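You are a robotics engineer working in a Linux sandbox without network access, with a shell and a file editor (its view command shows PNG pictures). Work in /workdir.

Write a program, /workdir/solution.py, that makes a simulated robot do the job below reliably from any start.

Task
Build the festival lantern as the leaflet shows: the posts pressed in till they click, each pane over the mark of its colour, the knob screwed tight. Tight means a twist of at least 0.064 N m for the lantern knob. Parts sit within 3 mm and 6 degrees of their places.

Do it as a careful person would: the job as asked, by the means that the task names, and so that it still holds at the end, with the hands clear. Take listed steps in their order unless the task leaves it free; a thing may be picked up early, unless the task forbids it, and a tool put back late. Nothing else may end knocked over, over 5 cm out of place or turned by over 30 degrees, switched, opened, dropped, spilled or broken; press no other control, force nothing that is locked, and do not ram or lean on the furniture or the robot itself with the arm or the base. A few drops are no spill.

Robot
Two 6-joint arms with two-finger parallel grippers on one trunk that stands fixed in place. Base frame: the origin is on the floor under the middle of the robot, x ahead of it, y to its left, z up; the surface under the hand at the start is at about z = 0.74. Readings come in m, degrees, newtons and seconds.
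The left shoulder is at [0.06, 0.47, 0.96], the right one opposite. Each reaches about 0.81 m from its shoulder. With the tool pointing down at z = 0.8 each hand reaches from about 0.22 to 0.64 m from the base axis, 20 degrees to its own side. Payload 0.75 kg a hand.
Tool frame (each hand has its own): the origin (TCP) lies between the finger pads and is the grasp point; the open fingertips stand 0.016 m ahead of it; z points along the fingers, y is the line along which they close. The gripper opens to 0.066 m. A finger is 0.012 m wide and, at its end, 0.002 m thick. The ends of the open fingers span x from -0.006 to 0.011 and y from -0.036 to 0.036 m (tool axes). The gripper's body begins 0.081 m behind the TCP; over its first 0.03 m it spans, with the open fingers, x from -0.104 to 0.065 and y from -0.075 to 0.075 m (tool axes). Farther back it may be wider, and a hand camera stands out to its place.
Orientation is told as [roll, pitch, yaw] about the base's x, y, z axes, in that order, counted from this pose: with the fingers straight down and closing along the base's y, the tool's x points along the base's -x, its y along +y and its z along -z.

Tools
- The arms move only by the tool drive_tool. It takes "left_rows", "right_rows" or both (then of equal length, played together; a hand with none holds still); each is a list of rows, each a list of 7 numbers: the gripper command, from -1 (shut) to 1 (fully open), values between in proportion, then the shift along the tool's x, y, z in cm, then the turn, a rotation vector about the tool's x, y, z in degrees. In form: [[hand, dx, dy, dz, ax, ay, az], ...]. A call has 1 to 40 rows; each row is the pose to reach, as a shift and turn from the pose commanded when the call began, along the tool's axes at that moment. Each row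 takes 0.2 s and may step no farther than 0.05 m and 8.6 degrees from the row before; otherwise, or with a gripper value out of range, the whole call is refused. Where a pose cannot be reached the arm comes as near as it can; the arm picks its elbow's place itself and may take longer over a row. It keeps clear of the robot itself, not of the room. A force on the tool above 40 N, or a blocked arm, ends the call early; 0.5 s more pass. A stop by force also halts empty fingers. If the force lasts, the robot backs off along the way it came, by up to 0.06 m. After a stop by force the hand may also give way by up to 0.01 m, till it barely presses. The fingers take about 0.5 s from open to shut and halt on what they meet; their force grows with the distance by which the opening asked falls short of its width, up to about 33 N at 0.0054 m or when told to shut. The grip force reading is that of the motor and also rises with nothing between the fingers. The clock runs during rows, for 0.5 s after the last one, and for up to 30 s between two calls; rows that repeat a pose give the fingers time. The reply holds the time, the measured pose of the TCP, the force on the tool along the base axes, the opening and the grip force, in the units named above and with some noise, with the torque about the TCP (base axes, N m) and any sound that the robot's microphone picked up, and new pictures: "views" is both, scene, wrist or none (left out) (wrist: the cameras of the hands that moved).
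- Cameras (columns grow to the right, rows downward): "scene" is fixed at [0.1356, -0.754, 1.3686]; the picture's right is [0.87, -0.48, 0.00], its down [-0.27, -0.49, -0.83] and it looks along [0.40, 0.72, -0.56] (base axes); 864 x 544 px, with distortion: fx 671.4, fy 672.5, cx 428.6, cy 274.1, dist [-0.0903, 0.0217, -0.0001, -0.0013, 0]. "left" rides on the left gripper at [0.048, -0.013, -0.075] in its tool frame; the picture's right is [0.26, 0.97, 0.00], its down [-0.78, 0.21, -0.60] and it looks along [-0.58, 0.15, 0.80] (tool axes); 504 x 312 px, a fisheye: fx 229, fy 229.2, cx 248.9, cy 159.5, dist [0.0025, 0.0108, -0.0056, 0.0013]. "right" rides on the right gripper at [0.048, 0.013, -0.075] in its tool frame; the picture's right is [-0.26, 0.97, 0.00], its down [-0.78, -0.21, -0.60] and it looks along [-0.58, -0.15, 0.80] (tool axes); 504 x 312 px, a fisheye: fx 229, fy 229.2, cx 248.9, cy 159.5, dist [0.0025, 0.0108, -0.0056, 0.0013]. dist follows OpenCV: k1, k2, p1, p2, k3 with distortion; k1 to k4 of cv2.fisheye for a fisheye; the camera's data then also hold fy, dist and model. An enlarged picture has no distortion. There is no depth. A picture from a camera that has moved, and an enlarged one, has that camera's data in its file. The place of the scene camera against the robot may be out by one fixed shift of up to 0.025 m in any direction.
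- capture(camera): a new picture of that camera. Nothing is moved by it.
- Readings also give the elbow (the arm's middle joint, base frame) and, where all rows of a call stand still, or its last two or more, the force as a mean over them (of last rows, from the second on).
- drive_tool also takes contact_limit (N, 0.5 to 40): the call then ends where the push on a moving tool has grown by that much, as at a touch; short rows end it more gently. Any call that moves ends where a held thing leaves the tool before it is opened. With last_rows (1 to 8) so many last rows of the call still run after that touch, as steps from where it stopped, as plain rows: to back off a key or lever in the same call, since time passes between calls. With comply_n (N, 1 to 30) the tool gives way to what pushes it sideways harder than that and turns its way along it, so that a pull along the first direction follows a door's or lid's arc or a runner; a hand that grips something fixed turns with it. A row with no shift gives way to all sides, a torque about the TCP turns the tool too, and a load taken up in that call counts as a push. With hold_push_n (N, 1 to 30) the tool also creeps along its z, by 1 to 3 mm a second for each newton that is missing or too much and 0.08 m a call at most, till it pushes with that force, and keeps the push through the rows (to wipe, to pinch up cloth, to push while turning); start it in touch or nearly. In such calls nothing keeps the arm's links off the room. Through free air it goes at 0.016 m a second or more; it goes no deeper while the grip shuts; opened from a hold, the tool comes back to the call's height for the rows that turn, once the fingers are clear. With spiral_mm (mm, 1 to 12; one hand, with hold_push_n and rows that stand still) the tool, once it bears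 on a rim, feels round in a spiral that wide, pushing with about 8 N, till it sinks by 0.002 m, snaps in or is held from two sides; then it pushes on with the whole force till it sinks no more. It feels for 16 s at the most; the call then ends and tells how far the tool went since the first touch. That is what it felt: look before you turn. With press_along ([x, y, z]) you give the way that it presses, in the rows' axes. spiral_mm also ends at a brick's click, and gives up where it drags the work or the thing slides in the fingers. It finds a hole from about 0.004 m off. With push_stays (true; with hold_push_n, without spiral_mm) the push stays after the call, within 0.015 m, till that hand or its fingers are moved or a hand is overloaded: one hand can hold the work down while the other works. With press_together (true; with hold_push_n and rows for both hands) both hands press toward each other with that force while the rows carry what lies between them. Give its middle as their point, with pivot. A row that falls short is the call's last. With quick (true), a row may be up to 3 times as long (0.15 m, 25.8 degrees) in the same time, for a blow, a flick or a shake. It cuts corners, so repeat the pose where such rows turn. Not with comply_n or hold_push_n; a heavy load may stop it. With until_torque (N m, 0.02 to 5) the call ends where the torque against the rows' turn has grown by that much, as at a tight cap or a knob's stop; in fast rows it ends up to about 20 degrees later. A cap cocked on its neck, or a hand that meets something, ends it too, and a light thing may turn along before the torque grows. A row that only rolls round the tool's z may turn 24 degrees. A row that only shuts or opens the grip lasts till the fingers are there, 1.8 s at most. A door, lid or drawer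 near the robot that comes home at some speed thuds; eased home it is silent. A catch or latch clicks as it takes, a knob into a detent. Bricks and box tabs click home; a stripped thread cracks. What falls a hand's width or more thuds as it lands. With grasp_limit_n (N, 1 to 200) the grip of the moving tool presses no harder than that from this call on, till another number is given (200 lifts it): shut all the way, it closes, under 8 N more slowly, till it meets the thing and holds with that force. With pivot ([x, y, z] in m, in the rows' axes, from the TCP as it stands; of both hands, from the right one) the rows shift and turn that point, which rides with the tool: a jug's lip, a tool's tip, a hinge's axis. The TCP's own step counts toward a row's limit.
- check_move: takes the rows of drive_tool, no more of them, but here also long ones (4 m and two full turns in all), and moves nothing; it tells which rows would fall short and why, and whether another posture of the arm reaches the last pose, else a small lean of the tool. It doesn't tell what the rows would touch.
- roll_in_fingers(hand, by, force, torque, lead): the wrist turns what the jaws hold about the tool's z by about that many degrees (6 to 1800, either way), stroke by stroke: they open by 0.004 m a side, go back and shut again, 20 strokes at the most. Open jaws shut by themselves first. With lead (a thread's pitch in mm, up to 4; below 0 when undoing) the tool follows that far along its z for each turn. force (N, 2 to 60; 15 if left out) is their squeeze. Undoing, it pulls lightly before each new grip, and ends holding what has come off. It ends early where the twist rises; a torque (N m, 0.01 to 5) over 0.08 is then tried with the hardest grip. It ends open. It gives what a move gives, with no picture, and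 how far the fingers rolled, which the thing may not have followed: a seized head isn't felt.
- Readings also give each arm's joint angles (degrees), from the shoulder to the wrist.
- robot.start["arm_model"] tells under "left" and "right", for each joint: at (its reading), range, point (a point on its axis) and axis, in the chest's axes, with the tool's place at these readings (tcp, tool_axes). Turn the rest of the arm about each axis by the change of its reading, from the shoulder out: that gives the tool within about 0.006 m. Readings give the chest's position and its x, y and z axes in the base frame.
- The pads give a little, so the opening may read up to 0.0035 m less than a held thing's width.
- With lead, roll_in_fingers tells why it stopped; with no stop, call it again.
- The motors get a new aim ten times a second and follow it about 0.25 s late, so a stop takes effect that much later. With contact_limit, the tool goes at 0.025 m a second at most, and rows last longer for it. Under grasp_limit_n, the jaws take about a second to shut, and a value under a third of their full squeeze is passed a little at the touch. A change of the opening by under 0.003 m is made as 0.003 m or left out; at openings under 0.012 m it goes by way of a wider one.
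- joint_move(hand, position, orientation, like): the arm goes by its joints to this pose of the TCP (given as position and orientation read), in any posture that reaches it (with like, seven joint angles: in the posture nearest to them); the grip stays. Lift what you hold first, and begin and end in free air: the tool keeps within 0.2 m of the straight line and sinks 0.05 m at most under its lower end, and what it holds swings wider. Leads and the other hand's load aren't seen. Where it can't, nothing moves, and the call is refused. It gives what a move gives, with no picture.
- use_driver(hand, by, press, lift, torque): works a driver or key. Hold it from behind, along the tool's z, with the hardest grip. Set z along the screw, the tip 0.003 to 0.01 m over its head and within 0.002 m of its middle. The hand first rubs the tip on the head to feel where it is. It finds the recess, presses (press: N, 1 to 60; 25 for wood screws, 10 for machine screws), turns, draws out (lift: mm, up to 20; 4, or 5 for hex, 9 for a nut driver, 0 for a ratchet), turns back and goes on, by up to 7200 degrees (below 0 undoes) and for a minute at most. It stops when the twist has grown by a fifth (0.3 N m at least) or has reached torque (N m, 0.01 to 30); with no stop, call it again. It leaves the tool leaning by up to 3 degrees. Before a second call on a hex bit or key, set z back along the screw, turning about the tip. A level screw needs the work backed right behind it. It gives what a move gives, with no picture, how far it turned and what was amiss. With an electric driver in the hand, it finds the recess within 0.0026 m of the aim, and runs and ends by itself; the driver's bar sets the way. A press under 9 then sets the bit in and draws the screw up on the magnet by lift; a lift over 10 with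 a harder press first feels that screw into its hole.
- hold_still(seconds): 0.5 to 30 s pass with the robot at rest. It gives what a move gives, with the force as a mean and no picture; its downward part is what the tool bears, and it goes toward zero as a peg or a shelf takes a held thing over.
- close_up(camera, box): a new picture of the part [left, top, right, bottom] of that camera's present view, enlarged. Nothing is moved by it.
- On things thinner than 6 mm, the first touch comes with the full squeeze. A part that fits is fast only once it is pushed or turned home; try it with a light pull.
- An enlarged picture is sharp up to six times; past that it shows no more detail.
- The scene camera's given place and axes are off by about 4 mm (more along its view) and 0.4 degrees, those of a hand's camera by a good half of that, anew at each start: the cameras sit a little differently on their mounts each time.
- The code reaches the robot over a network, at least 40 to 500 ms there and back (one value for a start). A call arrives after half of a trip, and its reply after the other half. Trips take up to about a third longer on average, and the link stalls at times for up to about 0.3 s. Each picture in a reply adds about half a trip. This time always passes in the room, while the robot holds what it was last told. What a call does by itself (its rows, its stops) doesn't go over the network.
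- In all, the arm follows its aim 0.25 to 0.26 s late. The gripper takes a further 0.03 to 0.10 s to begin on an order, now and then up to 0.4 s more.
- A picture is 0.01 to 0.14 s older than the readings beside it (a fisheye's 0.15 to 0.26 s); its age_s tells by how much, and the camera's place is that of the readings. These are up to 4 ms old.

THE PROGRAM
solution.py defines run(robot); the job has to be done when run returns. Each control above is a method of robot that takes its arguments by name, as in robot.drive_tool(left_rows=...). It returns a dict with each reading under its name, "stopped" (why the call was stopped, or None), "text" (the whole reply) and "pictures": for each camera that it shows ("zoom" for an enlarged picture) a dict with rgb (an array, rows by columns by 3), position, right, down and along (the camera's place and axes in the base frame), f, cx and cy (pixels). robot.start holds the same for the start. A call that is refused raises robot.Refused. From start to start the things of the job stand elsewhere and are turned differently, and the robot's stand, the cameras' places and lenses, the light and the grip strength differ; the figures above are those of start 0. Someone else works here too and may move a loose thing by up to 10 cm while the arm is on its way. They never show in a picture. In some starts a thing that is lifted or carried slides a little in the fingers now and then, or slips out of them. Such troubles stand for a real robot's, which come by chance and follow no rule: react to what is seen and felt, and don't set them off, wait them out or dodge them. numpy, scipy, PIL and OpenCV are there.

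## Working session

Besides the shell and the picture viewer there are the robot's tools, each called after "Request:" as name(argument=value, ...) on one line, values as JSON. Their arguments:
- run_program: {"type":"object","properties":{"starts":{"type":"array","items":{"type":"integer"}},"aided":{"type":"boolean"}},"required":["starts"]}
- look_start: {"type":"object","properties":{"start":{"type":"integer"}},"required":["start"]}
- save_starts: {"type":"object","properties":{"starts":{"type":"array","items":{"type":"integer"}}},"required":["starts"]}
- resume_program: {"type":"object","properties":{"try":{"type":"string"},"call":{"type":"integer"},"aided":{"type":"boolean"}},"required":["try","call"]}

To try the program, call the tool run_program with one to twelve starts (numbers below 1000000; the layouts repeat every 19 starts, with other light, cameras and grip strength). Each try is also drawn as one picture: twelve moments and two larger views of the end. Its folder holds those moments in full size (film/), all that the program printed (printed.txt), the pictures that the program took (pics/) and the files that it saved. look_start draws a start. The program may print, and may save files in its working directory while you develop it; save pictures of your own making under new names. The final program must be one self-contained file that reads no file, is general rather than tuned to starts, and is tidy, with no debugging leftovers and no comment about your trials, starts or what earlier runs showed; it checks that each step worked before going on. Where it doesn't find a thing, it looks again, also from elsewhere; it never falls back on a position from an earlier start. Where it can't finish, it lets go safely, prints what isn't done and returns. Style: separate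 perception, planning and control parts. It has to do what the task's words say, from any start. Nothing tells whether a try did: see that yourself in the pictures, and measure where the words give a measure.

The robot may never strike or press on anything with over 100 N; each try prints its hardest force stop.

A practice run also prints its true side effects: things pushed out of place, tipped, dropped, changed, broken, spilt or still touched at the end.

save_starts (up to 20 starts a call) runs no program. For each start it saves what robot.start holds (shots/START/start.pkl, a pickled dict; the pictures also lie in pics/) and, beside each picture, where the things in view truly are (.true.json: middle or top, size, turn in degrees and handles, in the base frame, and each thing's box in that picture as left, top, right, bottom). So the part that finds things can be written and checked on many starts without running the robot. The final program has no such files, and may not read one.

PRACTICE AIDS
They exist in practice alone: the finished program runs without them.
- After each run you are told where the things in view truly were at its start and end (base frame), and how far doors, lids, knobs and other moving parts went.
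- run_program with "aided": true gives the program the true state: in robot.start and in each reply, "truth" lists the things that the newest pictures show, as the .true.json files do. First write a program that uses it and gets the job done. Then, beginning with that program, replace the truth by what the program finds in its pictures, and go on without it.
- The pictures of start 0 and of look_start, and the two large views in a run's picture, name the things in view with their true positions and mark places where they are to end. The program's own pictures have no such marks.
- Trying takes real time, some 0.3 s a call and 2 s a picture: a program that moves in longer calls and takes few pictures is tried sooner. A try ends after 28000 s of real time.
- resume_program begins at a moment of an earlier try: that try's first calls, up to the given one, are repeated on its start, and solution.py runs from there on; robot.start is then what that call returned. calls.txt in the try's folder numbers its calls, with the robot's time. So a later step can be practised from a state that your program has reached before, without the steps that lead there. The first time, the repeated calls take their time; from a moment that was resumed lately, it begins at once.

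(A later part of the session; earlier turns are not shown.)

Request:
run_program(starts=[227,208,189,214,217,224,226,232], aided=true)

```text
start 227: the program ran to its end; ended at 1282 s after 678 calls; force stops 0; side effects: none; picture: runs/047_start227/film.png
truly, at the start (base frame, m): lantern base middle [0.366, -0.164, 0.751], turned -58.0 degrees; electric candle middle [0.58, -0.4, 0.769], turned 96.0 degrees; pink lantern pane middle [0.388, 0.165, 0.796], turned -90.0 degrees; orange lantern pane middle [0.25, 0.165, 0.796], turned -90.0 degrees; teal lantern pane middle [0.434, 0.165, 0.796], turned -90.0 degrees; pink lantern pane middle [0.48, 0.165, 0.796], turned -90.0 degrees; orange lantern pane middle [0.342, 0.165, 0.796], turned -90.0 degrees; teal lantern pane middle [0.296, 0.165, 0.796], turned -90.0 degrees; lantern crown ring middle [0.312, -0.44, 0.757], turned -90.0 degrees; lantern dome middle [0.448, -0.44, 0.776], turned -90.0 degrees; lantern post middle [0.25, 0.045, 0.81], turned -90.0 degrees; lantern post middle [0.296, 0.045, 0.81], turned -90.0 degrees; lantern post middle [0.342, 0.045, 0.81], turned -90.0 degrees; lantern post middle [0.388, 0.045, 0.81], turned -90.0 degrees; lantern post middle [0.434, 0.045, 0.81], turned -90.0 degrees; lantern post middle [0.48, 0.045, 0.81], turned -90.0 degrees
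truly, at the end (base frame, m): lantern base middle [0.283, -0.092, 0.751], turned 54.0 degrees; pink lantern pane middle [0.278, -0.145, 0.814], turned 174.0 degrees; orange lantern pane middle [0.326, -0.123, 0.814], turned 54.0 degrees; teal lantern pane middle [0.234, -0.114, 0.814], turned -66.0 degrees; pink lantern pane middle [0.288, -0.039, 0.814], turned -6.0 degrees; orange lantern pane middle [0.239, -0.061, 0.814], turned -126.0 degrees; teal lantern pane middle [0.332, -0.07, 0.814], turned 113.0 degrees; lantern crown ring middle [0.283, -0.092, 0.873], turned -66.0 degrees; lantern dome middle [0.282, -0.093, 0.904], turned -106.0 degrees; lantern post middle [0.258, -0.035, 0.813], turned -65.0 degrees; lantern post middle [0.319, -0.042, 0.813], turned 54.0 degrees; lantern post middle [0.221, -0.086, 0.813], turned 115.0 degrees; lantern post middle [0.345, -0.098, 0.813], turned -5.0 degrees; lantern post middle [0.247, -0.142, 0.813], turned 54.0 degrees; lantern post middle [0.308, -0.148, 0.813], turned 54.0 degrees; lantern knob middle [0.282, -0.093, 0.938], turned -118.0 degrees
The lantern is built and its knob is tight.
left to do 0 []
real 1478 s pics 166 cpu 81

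start 208: the program ran to its end; ended at 1203 s after 769 calls; force stops 0; side effects: none; picture: runs/047_start208/film.png
truly, at the start (base frame, m): lantern base middle [0.366, -0.164, 0.751], turned -58.0 degrees; electric candle middle [0.58, -0.4, 0.769], turned 96.0 degrees; pink lantern pane middle [0.388, 0.165, 0.796], turned -90.0 degrees; orange lantern pane middle [0.25, 0.165, 0.796], turned -90.0 degrees; teal lantern pane middle [0.434, 0.165, 0.796], turned -90.0 degrees; pink lantern pane middle [0.48, 0.165, 0.796], turned -90.0 degrees; orange lantern pane middle [0.342, 0.165, 0.796], turned -90.0 degrees; teal lantern pane middle [0.296, 0.165, 0.796], turned -90.0 degrees; lantern crown ring middle [0.312, -0.44, 0.757], turned -90.0 degrees; lantern dome middle [0.448, -0.44, 0.776], turned -90.0 degrees; lantern post middle [0.25, 0.045, 0.81], turned -90.0 degrees; lantern post middle [0.296, 0.045, 0.81], turned -90.0 degrees; lantern post middle [0.342, 0.045, 0.81], turned -90.0 degrees; lantern post middle [0.388, 0.045, 0.81], turned -90.0 degrees; lantern post middle [0.434, 0.045, 0.81], turned -90.0 degrees; lantern post middle [0.48, 0.045, 0.81], turned -90.0 degrees
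truly, at the end (base frame, m): lantern base middle [0.286, -0.095, 0.751], turned 56.0 degrees; pink lantern pane middle [0.282, -0.149, 0.814], turned 175.0 degrees; orange lantern pane middle [0.33, -0.125, 0.814], turned 56.0 degrees; teal lantern pane middle [0.238, -0.119, 0.814], turned -65.0 degrees; pink lantern pane middle [0.289, -0.041, 0.814], turned -5.0 degrees; orange lantern pane middle [0.242, -0.064, 0.814], turned -125.0 degrees; teal lantern pane middle [0.334, -0.071, 0.814], turned 115.0 degrees; lantern crown ring middle [0.286, -0.096, 0.873], turned -64.0 degrees; lantern dome middle [0.286, -0.097, 0.904], turned 56.0 degrees; lantern post middle [0.259, -0.039, 0.813], turned -64.0 degrees; lantern post middle [0.321, -0.044, 0.813], turned 56.0 degrees; lantern post middle [0.224, -0.09, 0.813], turned 116.0 degrees; lantern post middle [0.348, -0.1, 0.813], turned -5.0 degrees; lantern post middle [0.251, -0.146, 0.813], turned 55.0 degrees; lantern post middle [0.313, -0.151, 0.813], turned 56.0 degrees; lantern knob middle [0.286, -0.097, 0.938], turned 12.0 degrees
The lantern is built and its knob is tight.
left to do 0 ['449:the pane is not in the fingers', '622:the knob is not where it was']
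real 1443 s pics 192 cpu 101

start 189: the program ran to its end; ended at 1170 s after 715 calls; force stops 0; side effects: none; picture: runs/047_start189/film.png
truly, at the start (base frame, m): lantern base middle [0.366, -0.164, 0.751], turned -58.0 degrees; electric candle middle [0.58, -0.4, 0.769], turned 96.0 degrees; pink lantern pane middle [0.388, 0.165, 0.796], turned -90.0 degrees; orange lantern pane middle [0.25, 0.165, 0.796], turned -90.0 degrees; teal lantern pane middle [0.434, 0.165, 0.796], turned -90.0 degrees; pink lantern pane middle [0.48, 0.165, 0.796], turned -90.0 degrees; orange lantern pane middle [0.342, 0.165, 0.796], turned -90.0 degrees; teal lantern pane middle [0.296, 0.165, 0.796], turned -90.0 degrees; lantern crown ring middle [0.312, -0.44, 0.757], turned -90.0 degrees; lantern dome middle [0.448, -0.44, 0.776], turned -90.0 degrees; lantern post middle [0.25, 0.045, 0.81], turned -90.0 degrees; lantern post middle [0.296, 0.045, 0.81], turned -90.0 degrees; lantern post middle [0.342, 0.045, 0.81], turned -90.0 degrees; lantern post middle [0.388, 0.045, 0.81], turned -90.0 degrees; lantern post middle [0.434, 0.045, 0.81], turned -90.0 degrees; lantern post middle [0.48, 0.045, 0.81], turned -90.0 degrees
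truly, at the end (base frame, m): lantern base middle [0.286, -0.092, 0.751], turned 55.0 degrees; pink lantern pane middle [0.282, -0.146, 0.814], turned 174.0 degrees; orange lantern pane middle [0.33, -0.123, 0.814], turned 56.0 degrees; teal lantern pane middle [0.237, -0.115, 0.814], turned -66.0 degrees; pink lantern pane middle [0.291, -0.039, 0.814], turned -5.0 degrees; orange lantern pane middle [0.242, -0.061, 0.814], turned -125.0 degrees; teal lantern pane middle [0.335, -0.07, 0.814], turned 114.0 degrees; lantern crown ring middle [0.285, -0.093, 0.873], turned -65.0 degrees; lantern dome middle [0.285, -0.094, 0.904], turned 163.0 degrees; lantern post middle [0.26, -0.036, 0.813], turned -64.0 degrees; lantern post middle [0.322, -0.042, 0.813], turned 55.0 degrees; lantern post middle [0.224, -0.087, 0.813], turned 114.0 degrees; lantern post middle [0.348, -0.098, 0.813], turned -5.0 degrees; lantern post middle [0.25, -0.143, 0.813], turned 54.0 degrees; lantern post middle [0.312, -0.149, 0.813], turned 114.0 degrees; lantern knob middle [0.285, -0.094, 0.938], turned 159.0 degrees
The lantern is built and its knob is tight.
left to do 0 ['403:the pane is not in the fingers']
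real 1388 s pics 173 cpu 83

start 214: the program ran to its end; ended at 1220 s after 755 calls; force stops 0; side effects: none; picture: runs/047_start214/film.png
truly, at the start (base frame, m): lantern base middle [0.35, -0.199, 0.751], turned -19.0 degrees; electric candle middle [0.64, -0.401, 0.769], turned -81.0 degrees; pink lantern pane middle [0.405, 0.183, 0.796], turned -88.0 degrees; orange lantern pane middle [0.267, 0.178, 0.796], turned -88.0 degrees; teal lantern pane middle [0.451, 0.185, 0.796], turned -88.0 degrees; pink lantern pane middle [0.497, 0.186, 0.796], turned -88.0 degrees; orange lantern pane middle [0.359, 0.181, 0.796], turned -88.0 degrees; teal lantern pane middle [0.313, 0.18, 0.796], turned -88.0 degrees; lantern crown ring middle [0.312, -0.44, 0.757], turned -90.0 degrees; lantern dome middle [0.448, -0.44, 0.776], turned -90.0 degrees; lantern post middle [0.271, 0.058, 0.81], turned -88.0 degrees; lantern post middle [0.317, 0.06, 0.81], turned -88.0 degrees; lantern post middle [0.363, 0.061, 0.81], turned -88.0 degrees; lantern post middle [0.409, 0.063, 0.81], turned -88.0 degrees; lantern post middle [0.455, 0.065, 0.81], turned -88.0 degrees; lantern post middle [0.501, 0.066, 0.81], turned -88.0 degrees
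truly, at the end (base frame, m): lantern base middle [0.291, -0.077, 0.751], turned -126.0 degrees; pink lantern pane middle [0.286, -0.131, 0.814], turned 174.0 degrees; orange lantern pane middle [0.335, -0.108, 0.814], turned 55.0 degrees; teal lantern pane middle [0.242, -0.099, 0.814], turned -66.0 degrees; pink lantern pane middle [0.296, -0.023, 0.814], turned -6.0 degrees; orange lantern pane middle [0.248, -0.046, 0.814], turned -126.0 degrees; teal lantern pane middle [0.34, -0.055, 0.814], turned 114.0 degrees; lantern crown ring middle [0.291, -0.078, 0.873], turned -66.0 degrees; lantern dome middle [0.291, -0.078, 0.904], turned -69.0 degrees; lantern post middle [0.266, -0.021, 0.813], turned -6.0 degrees; lantern post middle [0.229, -0.071, 0.813], turned 114.0 degrees; lantern post middle [0.327, -0.027, 0.813], turned 114.0 degrees; lantern post middle [0.255, -0.128, 0.813], turned 55.0 degrees; lantern post middle [0.353, -0.084, 0.813], turned -6.0 degrees; lantern post middle [0.317, -0.134, 0.813], turned 55.0 degrees; lantern knob middle [0.291, -0.078, 0.938], turned -46.0 degrees
The lantern is built and its knob is tight.
left to do 0 []
real 1469 s pics 178 cpu 96

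start 217: the program ran to its end; ended at 1372 s after 771 calls; force stops 0; side effects: none; picture: runs/047_start217/film.png
truly, at the start (base frame, m): lantern base middle [0.404, 0.092, 0.751], turned 29.0 degrees; electric candle middle [0.666, -0.153, 0.769], turned -180.0 degrees; pink lantern pane middle [0.45, 0.416, 0.796], turned -89.0 degrees; orange lantern pane middle [0.312, 0.414, 0.796], turned -89.0 degrees; teal lantern pane middle [0.496, 0.417, 0.796], turned -89.0 degrees; pink lantern pane middle [0.542, 0.418, 0.796], turned -89.0 degrees; orange lantern pane middle [0.404, 0.416, 0.796], turned -89.0 degrees; teal lantern pane middle [0.358, 0.415, 0.796], turned -89.0 degrees; lantern crown ring middle [0.362, -0.19, 0.757], turned -90.0 degrees; lantern dome middle [0.376, -0.371, 0.772], turned -40.0 degrees; lantern post middle [0.314, 0.294, 0.81], turned -89.0 degrees; lantern post middle [0.36, 0.295, 0.81], turned -89.0 degrees; lantern post middle [0.406, 0.296, 0.81], turned -89.0 degrees; lantern post middle [0.452, 0.297, 0.81], turned -89.0 degrees; lantern post middle [0.498, 0.297, 0.81], turned -89.0 degrees; lantern post middle [0.544, 0.298, 0.81], turned -89.0 degrees
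truly, at the end (base frame, m): lantern base middle [0.293, 0.027, 0.751], turned -157.0 degrees; electric candle middle [0.293, 0.027, 0.783], turned -56.0 degrees; pink lantern pane middle [0.261, -0.016, 0.814], turned 144.0 degrees; orange lantern pane middle [0.314, -0.023, 0.814], turned -156.0 degrees; teal lantern pane middle [0.239, 0.034, 0.814], turned -96.0 degrees; pink lantern pane middle [0.324, 0.07, 0.814], turned -36.0 degrees; orange lantern pane middle [0.271, 0.076, 0.814], turned 24.0 degrees; teal lantern pane middle [0.346, 0.021, 0.814], turned 84.0 degrees; lantern crown ring middle [0.292, 0.028, 0.873], turned -37.0 degrees; lantern dome middle [0.292, 0.028, 0.904], turned 3.0 degrees; lantern post middle [0.243, 0.064, 0.813], turned 23.0 degrees; lantern post middle [0.3, 0.089, 0.813], turned 24.0 degrees; lantern post middle [0.236, 0.002, 0.813], turned 23.0 degrees; lantern post middle [0.35, 0.052, 0.813], turned 22.0 degrees; lantern post middle [0.286, -0.035, 0.813], turned 24.0 degrees; lantern post middle [0.343, -0.01, 0.813], turned 83.0 degrees
The lantern is built and its knob is tight.
left to do 0 ['589:the fingers missed the knob', '615:the fingers missed the knob', '642:the fingers missed the knob']
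real 1591 s pics 202 cpu 127

start 224: the program ran to its end; ended at 791 s after 475 calls; force stops 0; side effects: none; picture: runs/047_start224/film.png
truly, at the start (base frame, m): lantern base middle [0.446, 0.049, 0.751], turned 176.0 degrees; electric candle middle [0.58, -0.139, 0.769], turned -96.0 degrees; pink lantern pane middle [0.48, 0.385, 0.796], turned -98.0 degrees; orange lantern pane middle [0.343, 0.404, 0.796], turned -98.0 degrees; teal lantern pane middle [0.525, 0.379, 0.796], turned -98.0 degrees; pink lantern pane middle [0.571, 0.373, 0.796], turned -98.0 degrees; orange lantern pane middle [0.434, 0.391, 0.796], turned -98.0 degrees; teal lantern pane middle [0.389, 0.398, 0.796], turned -98.0 degrees; lantern crown ring middle [0.362, -0.24, 0.757], turned -90.0 degrees; lantern dome middle [0.498, -0.24, 0.776], turned -90.0 degrees; lantern post middle [0.327, 0.285, 0.81], turned -98.0 degrees; lantern post middle [0.373, 0.279, 0.81], turned -98.0 degrees; lantern post middle [0.418, 0.273, 0.81], turned -98.0 degrees; lantern post middle [0.464, 0.266, 0.81], turned -98.0 degrees; lantern post middle [0.51, 0.26, 0.81], turned -98.0 degrees; lantern post middle [0.555, 0.254, 0.81], turned -98.0 degrees
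truly, at the end (base frame, m): lantern base middle [0.314, -0.008, 0.751], turned -153.0 degrees; electric candle middle [0.315, -0.008, 0.783], turned -49.0 degrees; pink lantern pane middle [0.48, 0.385, 0.796], turned -98.0 degrees; orange lantern pane middle [0.272, 0.408, 0.749], turned -100.0 degrees; teal lantern pane middle [0.525, 0.379, 0.796], turned -98.0 degrees; pink lantern pane middle [0.571, 0.373, 0.796], turned -98.0 degrees; orange lantern pane middle [0.434, 0.391, 0.796], turned -98.0 degrees; teal lantern pane middle [0.389, 0.397, 0.796], turned -98.0 degrees; lantern crown ring middle [0.362, -0.24, 0.757], turned -90.0 degrees; lantern dome middle [0.498, -0.24, 0.776], turned -90.0 degrees; lantern post middle [0.366, -0.042, 0.813], turned -153.0 degrees; lantern post middle [0.311, -0.07, 0.813], turned -153.0 degrees; lantern post middle [0.37, 0.02, 0.813], turned -153.0 degrees; lantern post middle [0.259, -0.036, 0.813], turned -153.0 degrees; lantern post middle [0.318, 0.054, 0.813], turned -153.0 degrees; lantern post middle [0.263, 0.026, 0.813], turned -152.0 degrees
Stopped at a pane: cannot find the pane.
Not done: a pane, a pane, a pane, a pane, a pane, a pane, the ring, the dome, the knob, screwing the knob tight, clearing the hands
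left to do 11 ['121:test', '193:test', '449:test', '469:cannot find the pane']
real 769 s pics 124 cpu 81

start 226: the program ran to its end; ended at 1123 s after 652 calls; force stops 0; side effects: none; picture: runs/047_start226/film.png
truly, at the start (base frame, m): lantern base middle [0.355, -0.099, 0.751], turned 87.0 degrees; electric candle middle [0.397, -0.257, 0.773], turned -108.0 degrees; pink lantern pane middle [0.361, 0.26, 0.796], turned -95.0 degrees; orange lantern pane middle [0.224, 0.271, 0.796], turned -95.0 degrees; teal lantern pane middle [0.407, 0.257, 0.796], turned -95.0 degrees; pink lantern pane middle [0.453, 0.253, 0.796], turned -95.0 degrees; orange lantern pane middle [0.315, 0.264, 0.796], turned -95.0 degrees; teal lantern pane middle [0.27, 0.268, 0.796], turned -95.0 degrees; lantern crown ring middle [0.262, -0.34, 0.757], turned -90.0 degrees; lantern dome middle [0.411, -0.365, 0.777], turned 117.0 degrees; lantern post middle [0.214, 0.152, 0.81], turned -95.0 degrees; lantern post middle [0.26, 0.148, 0.81], turned -95.0 degrees; lantern post middle [0.306, 0.144, 0.81], turned -95.0 degrees; lantern post middle [0.352, 0.141, 0.81], turned -95.0 degrees; lantern post middle [0.397, 0.137, 0.81], turned -95.0 degrees; lantern post middle [0.443, 0.133, 0.81], turned -95.0 degrees
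truly, at the end (base frame, m): lantern base middle [0.32, -0.021, 0.751], turned 35.0 degrees; pink lantern pane middle [0.358, 0.219, 0.769], turned -124.0 degrees; orange lantern pane middle [0.289, 0.023, 0.814], turned -145.0 degrees; teal lantern pane middle [0.407, 0.256, 0.796], turned -95.0 degrees; pink lantern pane middle [0.453, 0.252, 0.796], turned -95.0 degrees; orange lantern pane middle [0.316, 0.263, 0.796], turned -95.0 degrees; teal lantern pane middle [0.266, -0.026, 0.814], turned -85.0 degrees; lantern crown ring middle [0.262, -0.34, 0.757], turned -90.0 degrees; lantern dome middle [0.411, -0.365, 0.777], turned 117.0 degrees; lantern post middle [0.326, -0.083, 0.813], turned -145.0 degrees; lantern post middle [0.377, -0.047, 0.813], turned -144.0 degrees; lantern post middle [0.27, -0.057, 0.813], turned -144.0 degrees; lantern post middle [0.371, 0.015, 0.813], turned -145.0 degrees; lantern post middle [0.264, 0.005, 0.813], turned -145.0 degrees; lantern post middle [0.314, 0.041, 0.813], turned -84.0 degrees; lantern knob middle [0.355, -0.512, 0.754], turned -154.0 degrees
Stopped at a pane: cannot find the pane.
Not done: a pane, a pane, a pane, a pane, the ring, the dome, the knob, screwing the knob tight, clearing the hands
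left to do 9 ['113:test', '205:test', '457:test', '538:test', '626:test', '646:cannot find the pane']
real 1102 s pics 169 cpu 105

start 232: the program ran to its end; ended at 93 s after 53 calls; force stops 0; side effects: none; picture: runs/047_start232/film.png
truly, at the start (base frame, m): lantern base middle [0.314, 0.054, 0.751], turned -107.0 degrees; electric candle middle [0.535, -0.259, 0.769], turned 61.0 degrees; pink lantern pane middle [0.364, 0.379, 0.796], turned -94.0 degrees; orange lantern pane middle [0.226, 0.39, 0.796], turned -94.0 degrees; teal lantern pane middle [0.41, 0.376, 0.796], turned -94.0 degrees; pink lantern pane middle [0.456, 0.372, 0.796], turned -94.0 degrees; orange lantern pane middle [0.318, 0.383, 0.796], turned -94.0 degrees; teal lantern pane middle [0.272, 0.386, 0.796], turned -94.0 degrees; lantern crown ring middle [0.262, -0.24, 0.757], turned -90.0 degrees; lantern dome middle [0.398, -0.24, 0.776], turned -90.0 degrees; lantern post middle [0.217, 0.27, 0.81], turned -94.0 degrees; lantern post middle [0.263, 0.266, 0.81], turned -94.0 degrees; lantern post middle [0.309, 0.263, 0.81], turned -94.0 degrees; lantern post middle [0.355, 0.259, 0.81], turned -94.0 degrees; lantern post middle [0.401, 0.256, 0.81], turned -94.0 degrees; lantern post middle [0.447, 0.252, 0.81], turned -94.0 degrees
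truly, at the end (base frame, m): lantern base middle [0.314, 0.054, 0.751], turned -107.0 degrees; electric candle middle [0.535, -0.259, 0.769], turned 61.0 degrees; pink lantern pane middle [0.364, 0.379, 0.796], turned -94.0 degrees; orange lantern pane middle [0.226, 0.39, 0.796], turned -94.0 degrees; teal lantern pane middle [0.41, 0.376, 0.796], turned -94.0 degrees; pink lantern pane middle [0.456, 0.372, 0.796], turned -94.0 degrees; orange lantern pane middle [0.318, 0.383, 0.796], turned -94.0 degrees; teal lantern pane middle [0.272, 0.386, 0.796], turned -94.0 degrees; lantern crown ring middle [0.262, -0.24, 0.757], turned -90.0 degrees; lantern dome middle [0.398, -0.24, 0.776], turned -90.0 degrees; lantern post middle [0.217, 0.27, 0.81], turned -94.0 degrees; lantern post middle [0.263, 0.266, 0.81], turned -94.0 degrees; lantern post middle [0.309, 0.263, 0.81], turned -94.0 degrees; lantern post middle [0.355, 0.259, 0.81], turned -94.0 degrees; lantern post middle [0.401, 0.256, 0.81], turned -94.0 degrees; lantern post middle [0.447, 0.252, 0.81], turned -94.0 degrees
Stopped at looking over the table: cannot tell the colours of the panes.
Not done: looking over the table, drawing the base near, the candle, a post, pressing a post in, a post, pressing a post in, a post, pressing a post in, a post, pressing a post in, a post, pressing a post in, a post, pressing a post in, a pane, a pane, a pane, a pane, a pane, a pane, the ring, the dome, the knob, screwing the knob tight, clearing the hands
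left to do 26 ['47:cannot tell the colours of the panes']
real 99 s pics 28 cpu 17
```

```bash
cd /workdir; W=170 dev/tr.sh 047_start232 25 53 | grep -v "^ *File\|^    " | head -60; sed -n 110,254p dev/src/g_look.py
```

```text
25 fit#13 base pic 25 share 0.72 n 186 [-1.4 -4.2 -3.3 2.2 -0.4 1.9] at [325.6 70.8 758.7]
26 fit#14 base pic 26 share 0.94 n 239 [-1.9 -7 -4.1 -1.2 0.2 0.3] at [323.7 63.8 754.5]
27 go [421.7 148.4 957.5] [34 41 52 19 105 -65]
28 fit#15 base pic 28 share 0.85 n 250 [0.4 1.1 0.8 -0.1 0.4 1.2] at [312.4 55.1 762.8]
29 fit#16 base pic 29 share 0.94 n 275 [1.2 -0.3 0.6 -0.1 -0.3 0.1] at [313.6 54.9 763.3]
30 go [223 34.2 958.3] [78 37 60 -20 102 15]
31 fit#17 base pic 31 share 0.92 n 286 [1.4 0.6 -0.2 0.1 0.4 1.2] at [313.4 54.6 761.8]
32 fit#18 base pic 32 share 0.98 n 299 [0.5 0 0.5 -0 -0.2 0 ] at [313.9 54.6 762.3]
33 go [178.4 105.4 951.1] [79 -5 122 -20 42 111]
34 fit#19 base pic 34 share 0.94 n 277 [1.4 -1.5 -0.7 -0.1 0 1.3] at [313.4 52.5 761.3]
35 fit#20 base pic 35 share 0.97 n 283 [0.3 1.8 0.5 0.4 -0 0.1] at [313.8 54.3 761.8]
35 > search left
36 go [331.6 280.7 1046.1] [35 -5 99 -1 86 -1]
37 > recognise left rack
37 fit#21 rack pic 37 share 0.49 n 657 [2.2 -1.6 1.1 0.1 -0.1 -3.9] at [446.2 253.4 741.1]
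38 fit#22 rack pic 38 share 0.58 n 907 [0.8 -0.8 -1.5 0.2 -0 -0.5] at [447 252.6 739.5]
38 < recognise True
39 go [266.4 273.8 1046.4] [44 -14 109 -1 86 -1]
40 fit#23 rack pic 40 share 0.57 n 991 [-0.5 0.1 -0.3 -0.1 0.1 0 ] at [446.5 252.7 739.2]
40 fit#24 rack pic 40 share 0.52 n 981 [-0.5 0.2 -0.3 -0.1 0.1 0 ] at [492.4 249.3 739.3]
40 fit#25 rack pic 40 share 0.54 n 834 [-0.3 0.1 -0.1 -0.1 0 0 ] at [400.8 256.2 739.4]
40 > read_colours left rack
42 go [268.6 230.3 1011 ] [50 -16 119 -1 63 -1]
44 go [226.4 160.9 1011.6] [69 -5 108 -15 70 63]
46 go [340.9 260.4 1010.7] [30 -5 108 12 70 -65]
47 RAISE Trouble cannot tell the colours of the panes
47 Traceback (most recent call last):
47 > give_up
48 move_fingers op 66.1 f 0
49 creep 4 miss [-1.9 0.3 4.1 0 -0.4 0.1] F [0.2 0 -2.6] op 66.1
49 > park right
50 go [359.5 -521.2 1047.1] [-9 -10 105 -1 86 2]
51 move_fingers op 66.1 f 0
52 creep 4 miss [-0.9 1.8 2.1 0.1 -0.5 -0 ] F [0.9 -1.1 -3.2] op 66.1
52 > park left
53 go [357.7 519.2 1042.9] [-9 -10 105 -1 85 -1]
        for _, fit in sorted(fits, key=lambda found: -found[0] - found[1].share)[:2]:
            thing.put(fit.pose)
            if fit.share > 0.7 * least_share and self.measure(arm, thing, loose_spread(thing.kind, 2, 1.5, 1.5 * tilt)):
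                return True
        thing.put(before)
        return False

    def fit_resting(self, pictures, thing, shape, place):
        """The best fit among all the ways in which a part may stand or lie at a place."""
        others, leeway = self.world.scenery([thing]), np.array([4, 4, 1.5]) * max(1, shape.size / 0.06)

        def agreed(pose):
            ground = inv(pose) @ place
            spread = spread_of(leeway, (3, 3, 6) if tilt_of(pose) > 8 * DEG else (2, 2, 0.05), ground)
            fits = [fit_pose(picture, shape, pose, spread, others, 1) for picture in pictures]
            drift = np.mean([untwist(inv(pose) @ fit.pose) for fit in fits], axis=0)
            return Fit(pose @ twist(drift), np.mean([fit.share for fit in fits]), min(fit.count for fit in fits))

        best = sorted((agreed(place @ rest) for rest in resting_poses(thing.kind)), key=lambda fit: -fit.share)[:4]
        return max(best + [agreed(fit.pose) for fit in best], key=lambda fit: fit.share)

    def recognise_toppled(self, arm, wide, thing):
        """Like recognise, for a part that may stand or lie. It takes pictures from several sides to tell which."""
        guise = "lying dome" if thing.kind == "dome" else thing.kind
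        shape, (_, least_score, least_share) = SHAPES[guise], SIGNS[guise]
        room = lathe([(0.7, 0), (0.7, 1)], 8) * max(0.05, 0.9 * shape.size)
        places = [self.world.on_tray(pose, 0) for score, pose in spot([wide], PATTERNS[guise], 2)
                  if score > 0.6 * least_score]
        firsts = [(place, arm.close_up(apply(place, room))) for place in places
                  if wide.shows(apply(place, room)).mean() > 0.7]
        for place, first in firsts:
            fit = self.fit_resting([first], thing, shape, place)
            if fit.share > least_share + 0.05:
                place[:2, 3] = apply(fit.pose, UP * MIDDLES[thing.kind])[:2]
                more = [arm.close_up(apply(place, room)) for _ in self.circle(arm, place[:3, 3], 0.19 + shape.size)]
                fit = self.fit_resting([first, *more], thing, shape, place)
                if fit.share > least_share + 0.05 and fit.count > 15:
                    thing.put(fit.pose)
                    return True
        return False

    def search(self, arm, things, near=(), toppled=False):
        """Looks from one place after the other till all these things are found."""
        missing, recognise = list(things), self.recognise_toppled if toppled else self.recognise
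        for roll, distance in ((0, 0.4), (50, 0.33), (-50, 0.33), (0, 0.27)):
            for place in [*near, *SEARCH_PLACES[arm.side]]:
                if not self.view(arm, np.array([*place[:2], TABLE]), distance, roll):
                    continue
                wide = self.capture(arm)
                missing = [thing for thing in missing if not recognise(arm, wide, thing)]
                if not missing:
                    return
        raise Trouble("cannot find the " + " and the ".join(thing.kind for thing in missing))

    def spot_base(self, picture, base):
        """Finds the base in a picture whose own pose is only roughly known."""
        score, pose = spot([picture], PATTERNS["base"], 1)[0]
        pose = shift(z=BASE_HEIGHT) @ pose
        if abs(wrap(yaw_of(pose) - yaw_of(base.pose))) > np.pi / 2:
            pose = pose @ upright((0, 0, 0), np.pi)
        fit = fit_pose(picture, BASE, pose, spread_of((3, 3, 10), 3), [(ROBOT_PLATE, np.eye(4))])
        found = score > 0.45 and fit.share > 0.6
        if found:
            base.put(fit.pose)
        return found

    def find_base(self, arm, base):
        if self.spot_base(arm.capture(), base):
            return
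        for place in [(0.38, -0.05), (0.38, -0.2), (0.42, 0.05), *SEARCH_PLACES[arm.side]]:
            if self.view(arm, np.array([*place, TABLE]), 0.36, 0, 10) and self.spot_base(arm.capture(), base):
                return
        raise Trouble("cannot find the base")

    def count_sightings(self, arm):
        return sum(sighting[0] == arm.side for sighting in self.sightings)

    def calibrate(self, arm, base):
        """Sights the base from several sides, to learn where the arm and its camera truly are."""
        chains = {side: one.chain for side, one in self.arms.items()}
        arm.set_opening(FULL_OPENING)
        for q in calibration_postures(arm.chain, Clearance(self.world, FULL_OPENING), base.pose, 5):
            self.go(arm, q)
            before = base.pose
            spotted = self.spot_base(self.capture(arm), base)
            if norm((base.position - before[:3, 3])[:2]) > (45 if self.count_sightings(arm) < 2 else 22) * MM:
                before, self.placing = base.pose, self.placing + 1
            picture = self.close_up(arm, base)
            fit = self.fit(picture, base, spread_of(2, 1) if spotted else spread_of(4, 1.5))
            base.put(before)
            if fit.share > SIGNS["base"][2]:
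                self.sightings.append((arm.side, picture.q, inv(picture.pose) @ fit.pose, self.placing))
                base.put(calibrate(chains, self.sightings)[self.placing])

    def find_rack(self, arm, rack, near=()):
        """Finds the rack, and makes sure that its row is not taken for one that begins some places earlier or later."""
        self.search(arm, [rack], near)
        for _ in range(4):
            self.view(arm, apply(rack.pose, RACK_MIDDLE), 0.36)
            picture, pose, fits = self.close_up(arm, rack, 40), rack.pose, []
            for places in (0, -1, 1):
                rack.put(pose @ shift(x=places * RACK_PITCH))
                fits.append(self.fit(picture, rack, loose_spread("rack", 2, 1, 0.5)))
            best = max(fits, key=lambda fit: fit.share)
            rack.put(best.pose)
            if best is fits[0]:
                return

    def find_in_rack(self, arm, rack, part):
        """Looks from several sides for a part that has stayed in its place in the rack, or has fallen back there."""
        self.find_rack(arm, rack, [apply(rack.pose, RACK_MIDDLE)])
        for roll, size in ((0, 1.5), (40, 3), (-40, 3)):
            part.put(rack.pose @ part.slot, rack)
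            spread = loose_spread(part.kind, size, 2 * size, size)
            if self.view(arm, part.position + UP * 0.08, 0.22, roll, 10) and self.measure(arm, part, spread):
                return
        part.put(NOWHERE)
        raise Trouble(f"cannot find the {part.kind}")

    def read_colours(self, arm, rack):
        """Tells the panes in the rack by their colours, two of each."""
        panes = self.world.on(rack, "pane")
        for roll in (None, 0, 40, -40):
            if roll is not None and not self.view(arm, panes[2].position + UP * 0.08, 0.3, roll, 15):
                continue
            picture = arm.close_up(np.vstack([apply(pane.pose, PANE.corners) for pane in panes]))
            for pane in panes:
                pane.colour = pane_colour(picture, pane.pose, self.world.scenery([pane])) or pane.colour
            if sorted(str(pane.colour) for pane in panes) == sorted(MARK_COLOURS):
                return
        raise Trouble("cannot tell the colours of the panes")

    def overview(self):
        """The wide pictures of the table, each placed by what is now known of the arm that took it."""
        for picture in self.table_pictures:
            picture.pose = picture.chain.pose(picture.q) @ picture.chain.mount
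        return self.table_pictures

    def spot_leaflet(self, leaflet):
        """Places the leaflet, so that the hands can keep off it."""
        score, pose = spot(self.overview(), PATTERNS["leaflet"], 1)[0]
        if score > 0.3:
            leaflet.put(pose)
```

```bash
cd /workdir && sed -n 224,325p dev/src/c_vision.py; grep -c LEAN runs/047_*/trace.txt
```

```text
def tints_of(rgb):
    """Colours as the logarithms of red over green, of blue over green and of their brightness."""
    logs = np.log(np.asarray(rgb, np.float32) + 10)
    return np.stack([logs[..., 0] - logs[..., 1], logs[..., 2] - logs[..., 1], logs.mean(-1)], -1)


def vivid_likeness(rgb, paint):
    """From 0 to 1, how much each pixel has the hue and depth of a paint, however bright."""
    def chroma(values):
        logs = np.log(np.asarray(values, np.float32) + 10)
        return logs - logs.mean(-1, keepdims=True)

    pixels, wanted = chroma(rgb), chroma(PAINT[paint])
    depth = norm(pixels, axis=-1) + 1e-6
    cosine = pixels @ unit(wanted) / depth
    return np.clip((cosine - 0.8) / 0.12, 0, 1) * np.clip(depth / norm(wanted) * 5 - 1.2, 0, 1)


def likeness(picture, paint):
    """How much each pixel looks like a paint, or like one of several. Plain paints are compared with the table."""
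    if isinstance(paint, tuple):
        return np.max([likeness(picture, one) for one in paint], axis=0)
    if paint not in PLAIN_PAINT:
        return vivid_likeness(picture.smooth, paint).astype(np.float32)
    tints = tints_of(picture.smooth)
    table = picture.sample(picture.project(TABLE_SAMPLES), tints)[picture.shows(TABLE_SAMPLES), 0]
    warm = table[vivid_likeness(np.exp(np.c_[table[:, 0], 0 * table[:, 0], table[:, 1]] + 5), "table") > 0.5]
    table = tints_of(PAINT["table"])
    if len(warm) > 20:
        table = np.median(warm[warm[:, 2] >= np.median(warm[:, 2]) - 0.15], axis=0)
    middle, spread = np.array(PLAIN_PAINT[paint])
    return np.exp(-0.5 * (((tints - table - middle) / spread) ** 2).sum(-1) ** 2 / 4).astype(np.float32)


def top_views(picture, layers):
    """For each pair of paint and height, how much the picture shows that paint so high over each cell of the grid."""
    images = {paint: likeness(picture, paint) for paint in {paint for paint, _ in layers}}
    views = np.full((len(layers), *GRID.shape[:2]), UNSEEN, np.float32)
    for height in {height for _, height in layers}:
        points = GRID + UP * height
        shown = picture.shows(points.reshape(-1, 3), [(ROBOT_PLATE, np.eye(4))]).reshape(GRID.shape[:2])
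        pixels = picture.project(points)
        for view, layer in zip(views, layers):
            if layer[1] == height:
                view[shown] = picture.sample(pixels, images[layer[0]])[shown]
    return views


def mean_around(view, points):
    """For each cell the mean of a top view at these points around it."""
    index = np.rint(points[:, :2] / CELL).astype(int)
    half = np.abs(index).max()
    kernel = np.zeros((2 * half + 1, 2 * half + 1), np.float32)
    np.add.at(kernel, tuple((index + half).T), 1 / len(points))
    return cv2.filter2D(view, -1, kernel, borderType=cv2.BORDER_REPLICATE)


def spot(pictures, pattern, count):
    """The likeliest places of a pattern in wide pictures: scores, and poses on the table."""
    views = sum(top_views(picture, [patch[:2] for patch in pattern.patches]) for picture in pictures) / len(pictures)
    best, yaws = np.full(GRID.shape[:2], -np.inf), np.zeros(GRID.shape[:2])
    for yaw in pattern.yaws:
        score = sum(weight * mean_around(view, points @ turn(UP * yaw).T)
                    for view, (_, _, points, weight) in zip(views, pattern.patches))
        best, yaws = np.maximum(best, score), np.where(score > best, yaw, yaws)
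    found = []
    for _ in range(count):
        cell = np.unravel_index(best.argmax(), best.shape)
        found.append((best[cell], upright(GRID[cell], yaws[cell])))
        best[norm(GRID - GRID[cell], axis=2) < 0.02] = -np.inf
    return found


def free_room(pictures, base):
    """For each cell of the grid, how far it is to the nearest place that is neither bare table nor under the base."""
    bare = norm(GRID - base, axis=2) < 0.095
    for picture in pictures:
        bare |= top_views(picture, [("table", 0)])[0] > 0.5
    bare = cv2.morphologyEx(bare.astype(np.uint8), cv2.MORPH_CLOSE, np.ones((4, 4), np.uint8))
    return cv2.distanceTransform(np.pad(bare, 1), cv2.DIST_L2, 5)[1:-1, 1:-1] * CELL


def pane_colour(picture, pose, others):
    """The colour of the pane at this pose, or None if it does not show plainly."""
    points = apply(pose, box(np.linspace(-0.022, 0.022, 12), [0], np.linspace(0.03, 0.1, 15)))
    points = points[picture.shows(points, others)]
    if len(points) < 10:
        return None
    rgb = picture.sample(picture.project(points))
    votes = np.array([vivid_likeness(rgb, colour).mean() for colour in PANE_COLOURS])
    return PANE_COLOURS[votes.argmax()] if votes.max() > 0.2 + 2 * np.median(votes) else None


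def looks_golden(picture, shape, pose):
    """Whether the picture shows the colour of polished brass where this shape is."""
    points = apply(pose, shape.cloud * [0.85, 0.85, 1])
    points = points[picture.shows(points)]
    return len(points) > 0 and vivid_likeness(picture.sample(picture.project(points)), "gold").mean() > 0.45


runs/047_start189/trace.txt:0
runs/047_start208/trace.txt:1
runs/047_start214/trace.txt:0
runs/047_start217/trace.txt:0
runs/047_start224/trace.txt:0
runs/047_start226/trace.txt:0
runs/047_start227/trace.txt:0
runs/047_start232/trace.txt:0
```

```bash
cd /workdir/dev && python3 fits.py 047_start232 21 22 23 25; grep -n '"rack"' -A6 src/b_shapes.py | head -40; grep -n "def pattern_with" -A22 src/b_shapes.py; grep -n "def group" -B14 -A14 src/e_world.py
```

```text
220:SHAPES = {"robot": ROBOT_PLATE, "leaflet": LEAFLET, "tray": TRAY, "rack": RACK, "base": BASE, "candle": CANDLE,
221-          "post": POST, "pane": PANE, "held pane": HELD_PANE, "ring": RING, "dome": DOME, "lying dome": LYING_DOME,
222-          "knob": KNOB}
223-ROUND_KINDS = ("candle", "dome", "knob")
224-LOOSE_KINDS = (*ROUND_KINDS, "ring")
225-# The parts that may topple: the heights of their middle and of the waist by which they are then taken,
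226-# and the tilts at which they come to rest, on flat ground or against a rim.
--
298:    "rack": Pattern([("blue", 8, border((-23, 253), (-42, 192), -12, -2), 1),
299-                     ("blue", 8, border((-23, 253), (-42, 192), 2, 12), -1)], 2 * np.pi, 3 * DEG),
300-    "leaflet": Pattern([(paint, height, points + (height * LEAFLET_LEAN * MM, 0, 0), sense * weight)
301-                        for paint, sense in (("wax", 1), ("table", -1)) for height, points, weight in LEAFLET_STRIPS],
302-                       2 * np.pi, 3 * DEG),
303-}
304-# What a part shows where it stands on another thing: its paint, points, their heights and its weight.
311:def pattern_with(kind, floor, parts):
312-    """The pattern of a thing whose frame lies so high over the table, with these parts standing on it."""
313-    own, layers = PATTERNS[kind], {}
314-    parts = [part for part in parts if part.kind in PART_PATCHES]
315-    total = sum(PART_PATCHES[part.kind][3] for part in parts)
316-    share = min(0.05 * total, 0.6)
317-    for part in parts:
318-        paint, points, heights, weight = PART_PATCHES[part.kind]
319-        for height in heights:
320-            key = part.colour or paint, round((floor + part.local[2, 3]) / MM + height, -1)
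321-            layers.setdefault(key, []).append((apply(part.local, points), share * weight / total / len(heights)))
322-    patches = [(paint, height / MM, points, weight * (1 - share)) for paint, height, points, weight in own.patches]
323-    patches += [(*key, np.vstack([points for points, _ in layer]), sum(weight for _, weight in layer))
324-                for key, layer in layers.items()]
325-    return Pattern(patches, 2 * np.pi, 4 * DEG) if parts else own
326-
327-
55-            return pose
56-        return frame(pose[:3, :3], (*pose[:2, 3], apply(tray, (*place, TRAY_FLOOR + height))[2]))
57-
58-    def family(self, thing):
59-        return [thing, *self.on(thing)]
60-
61-    def landmarks(self, thing):
62-        """The parts on a thing that help to place it.
63-
64-        The bare marks tell more than the first few posts, and the ring more than what lies in its shadow.
65-        """
66-        parts = [part for part in self.on(thing) if part.kind not in ROUND_KINDS]
67-        return self.on(thing, "ring") or (parts if thing.kind == "rack" or len(parts) >= 6 else [])
68-
69:    def group(self, thing):
70-        return Group([(SHAPES[thing.guise], np.eye(4))] + [(part.shape, part.local) for part in self.landmarks(thing)])
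71-
72-    def scenery(self, without=()):
73-        return [(thing.shape, thing.pose) for thing in self.things if thing not in without]
74-
75-
76-class Clearance:
77-    """Tells how far a hand and its load stay from the table and from the things not ignored."""
78-
79-    def __init__(self, world, openings, load=None, ignore=()):
80-        """The fingers may move between the openings. load is a shape with its pose in the tool's frame."""
81-        self.cloud = np.vstack([apply(pose, shape.cloud) for shape, pose in world.scenery(ignore)])
82-        halves = np.ravel(openings) / 2
83-        parts = [(Solid(np.vstack([solid.corners + (0, side * half, 0) for half in halves])), np.eye(4))
```

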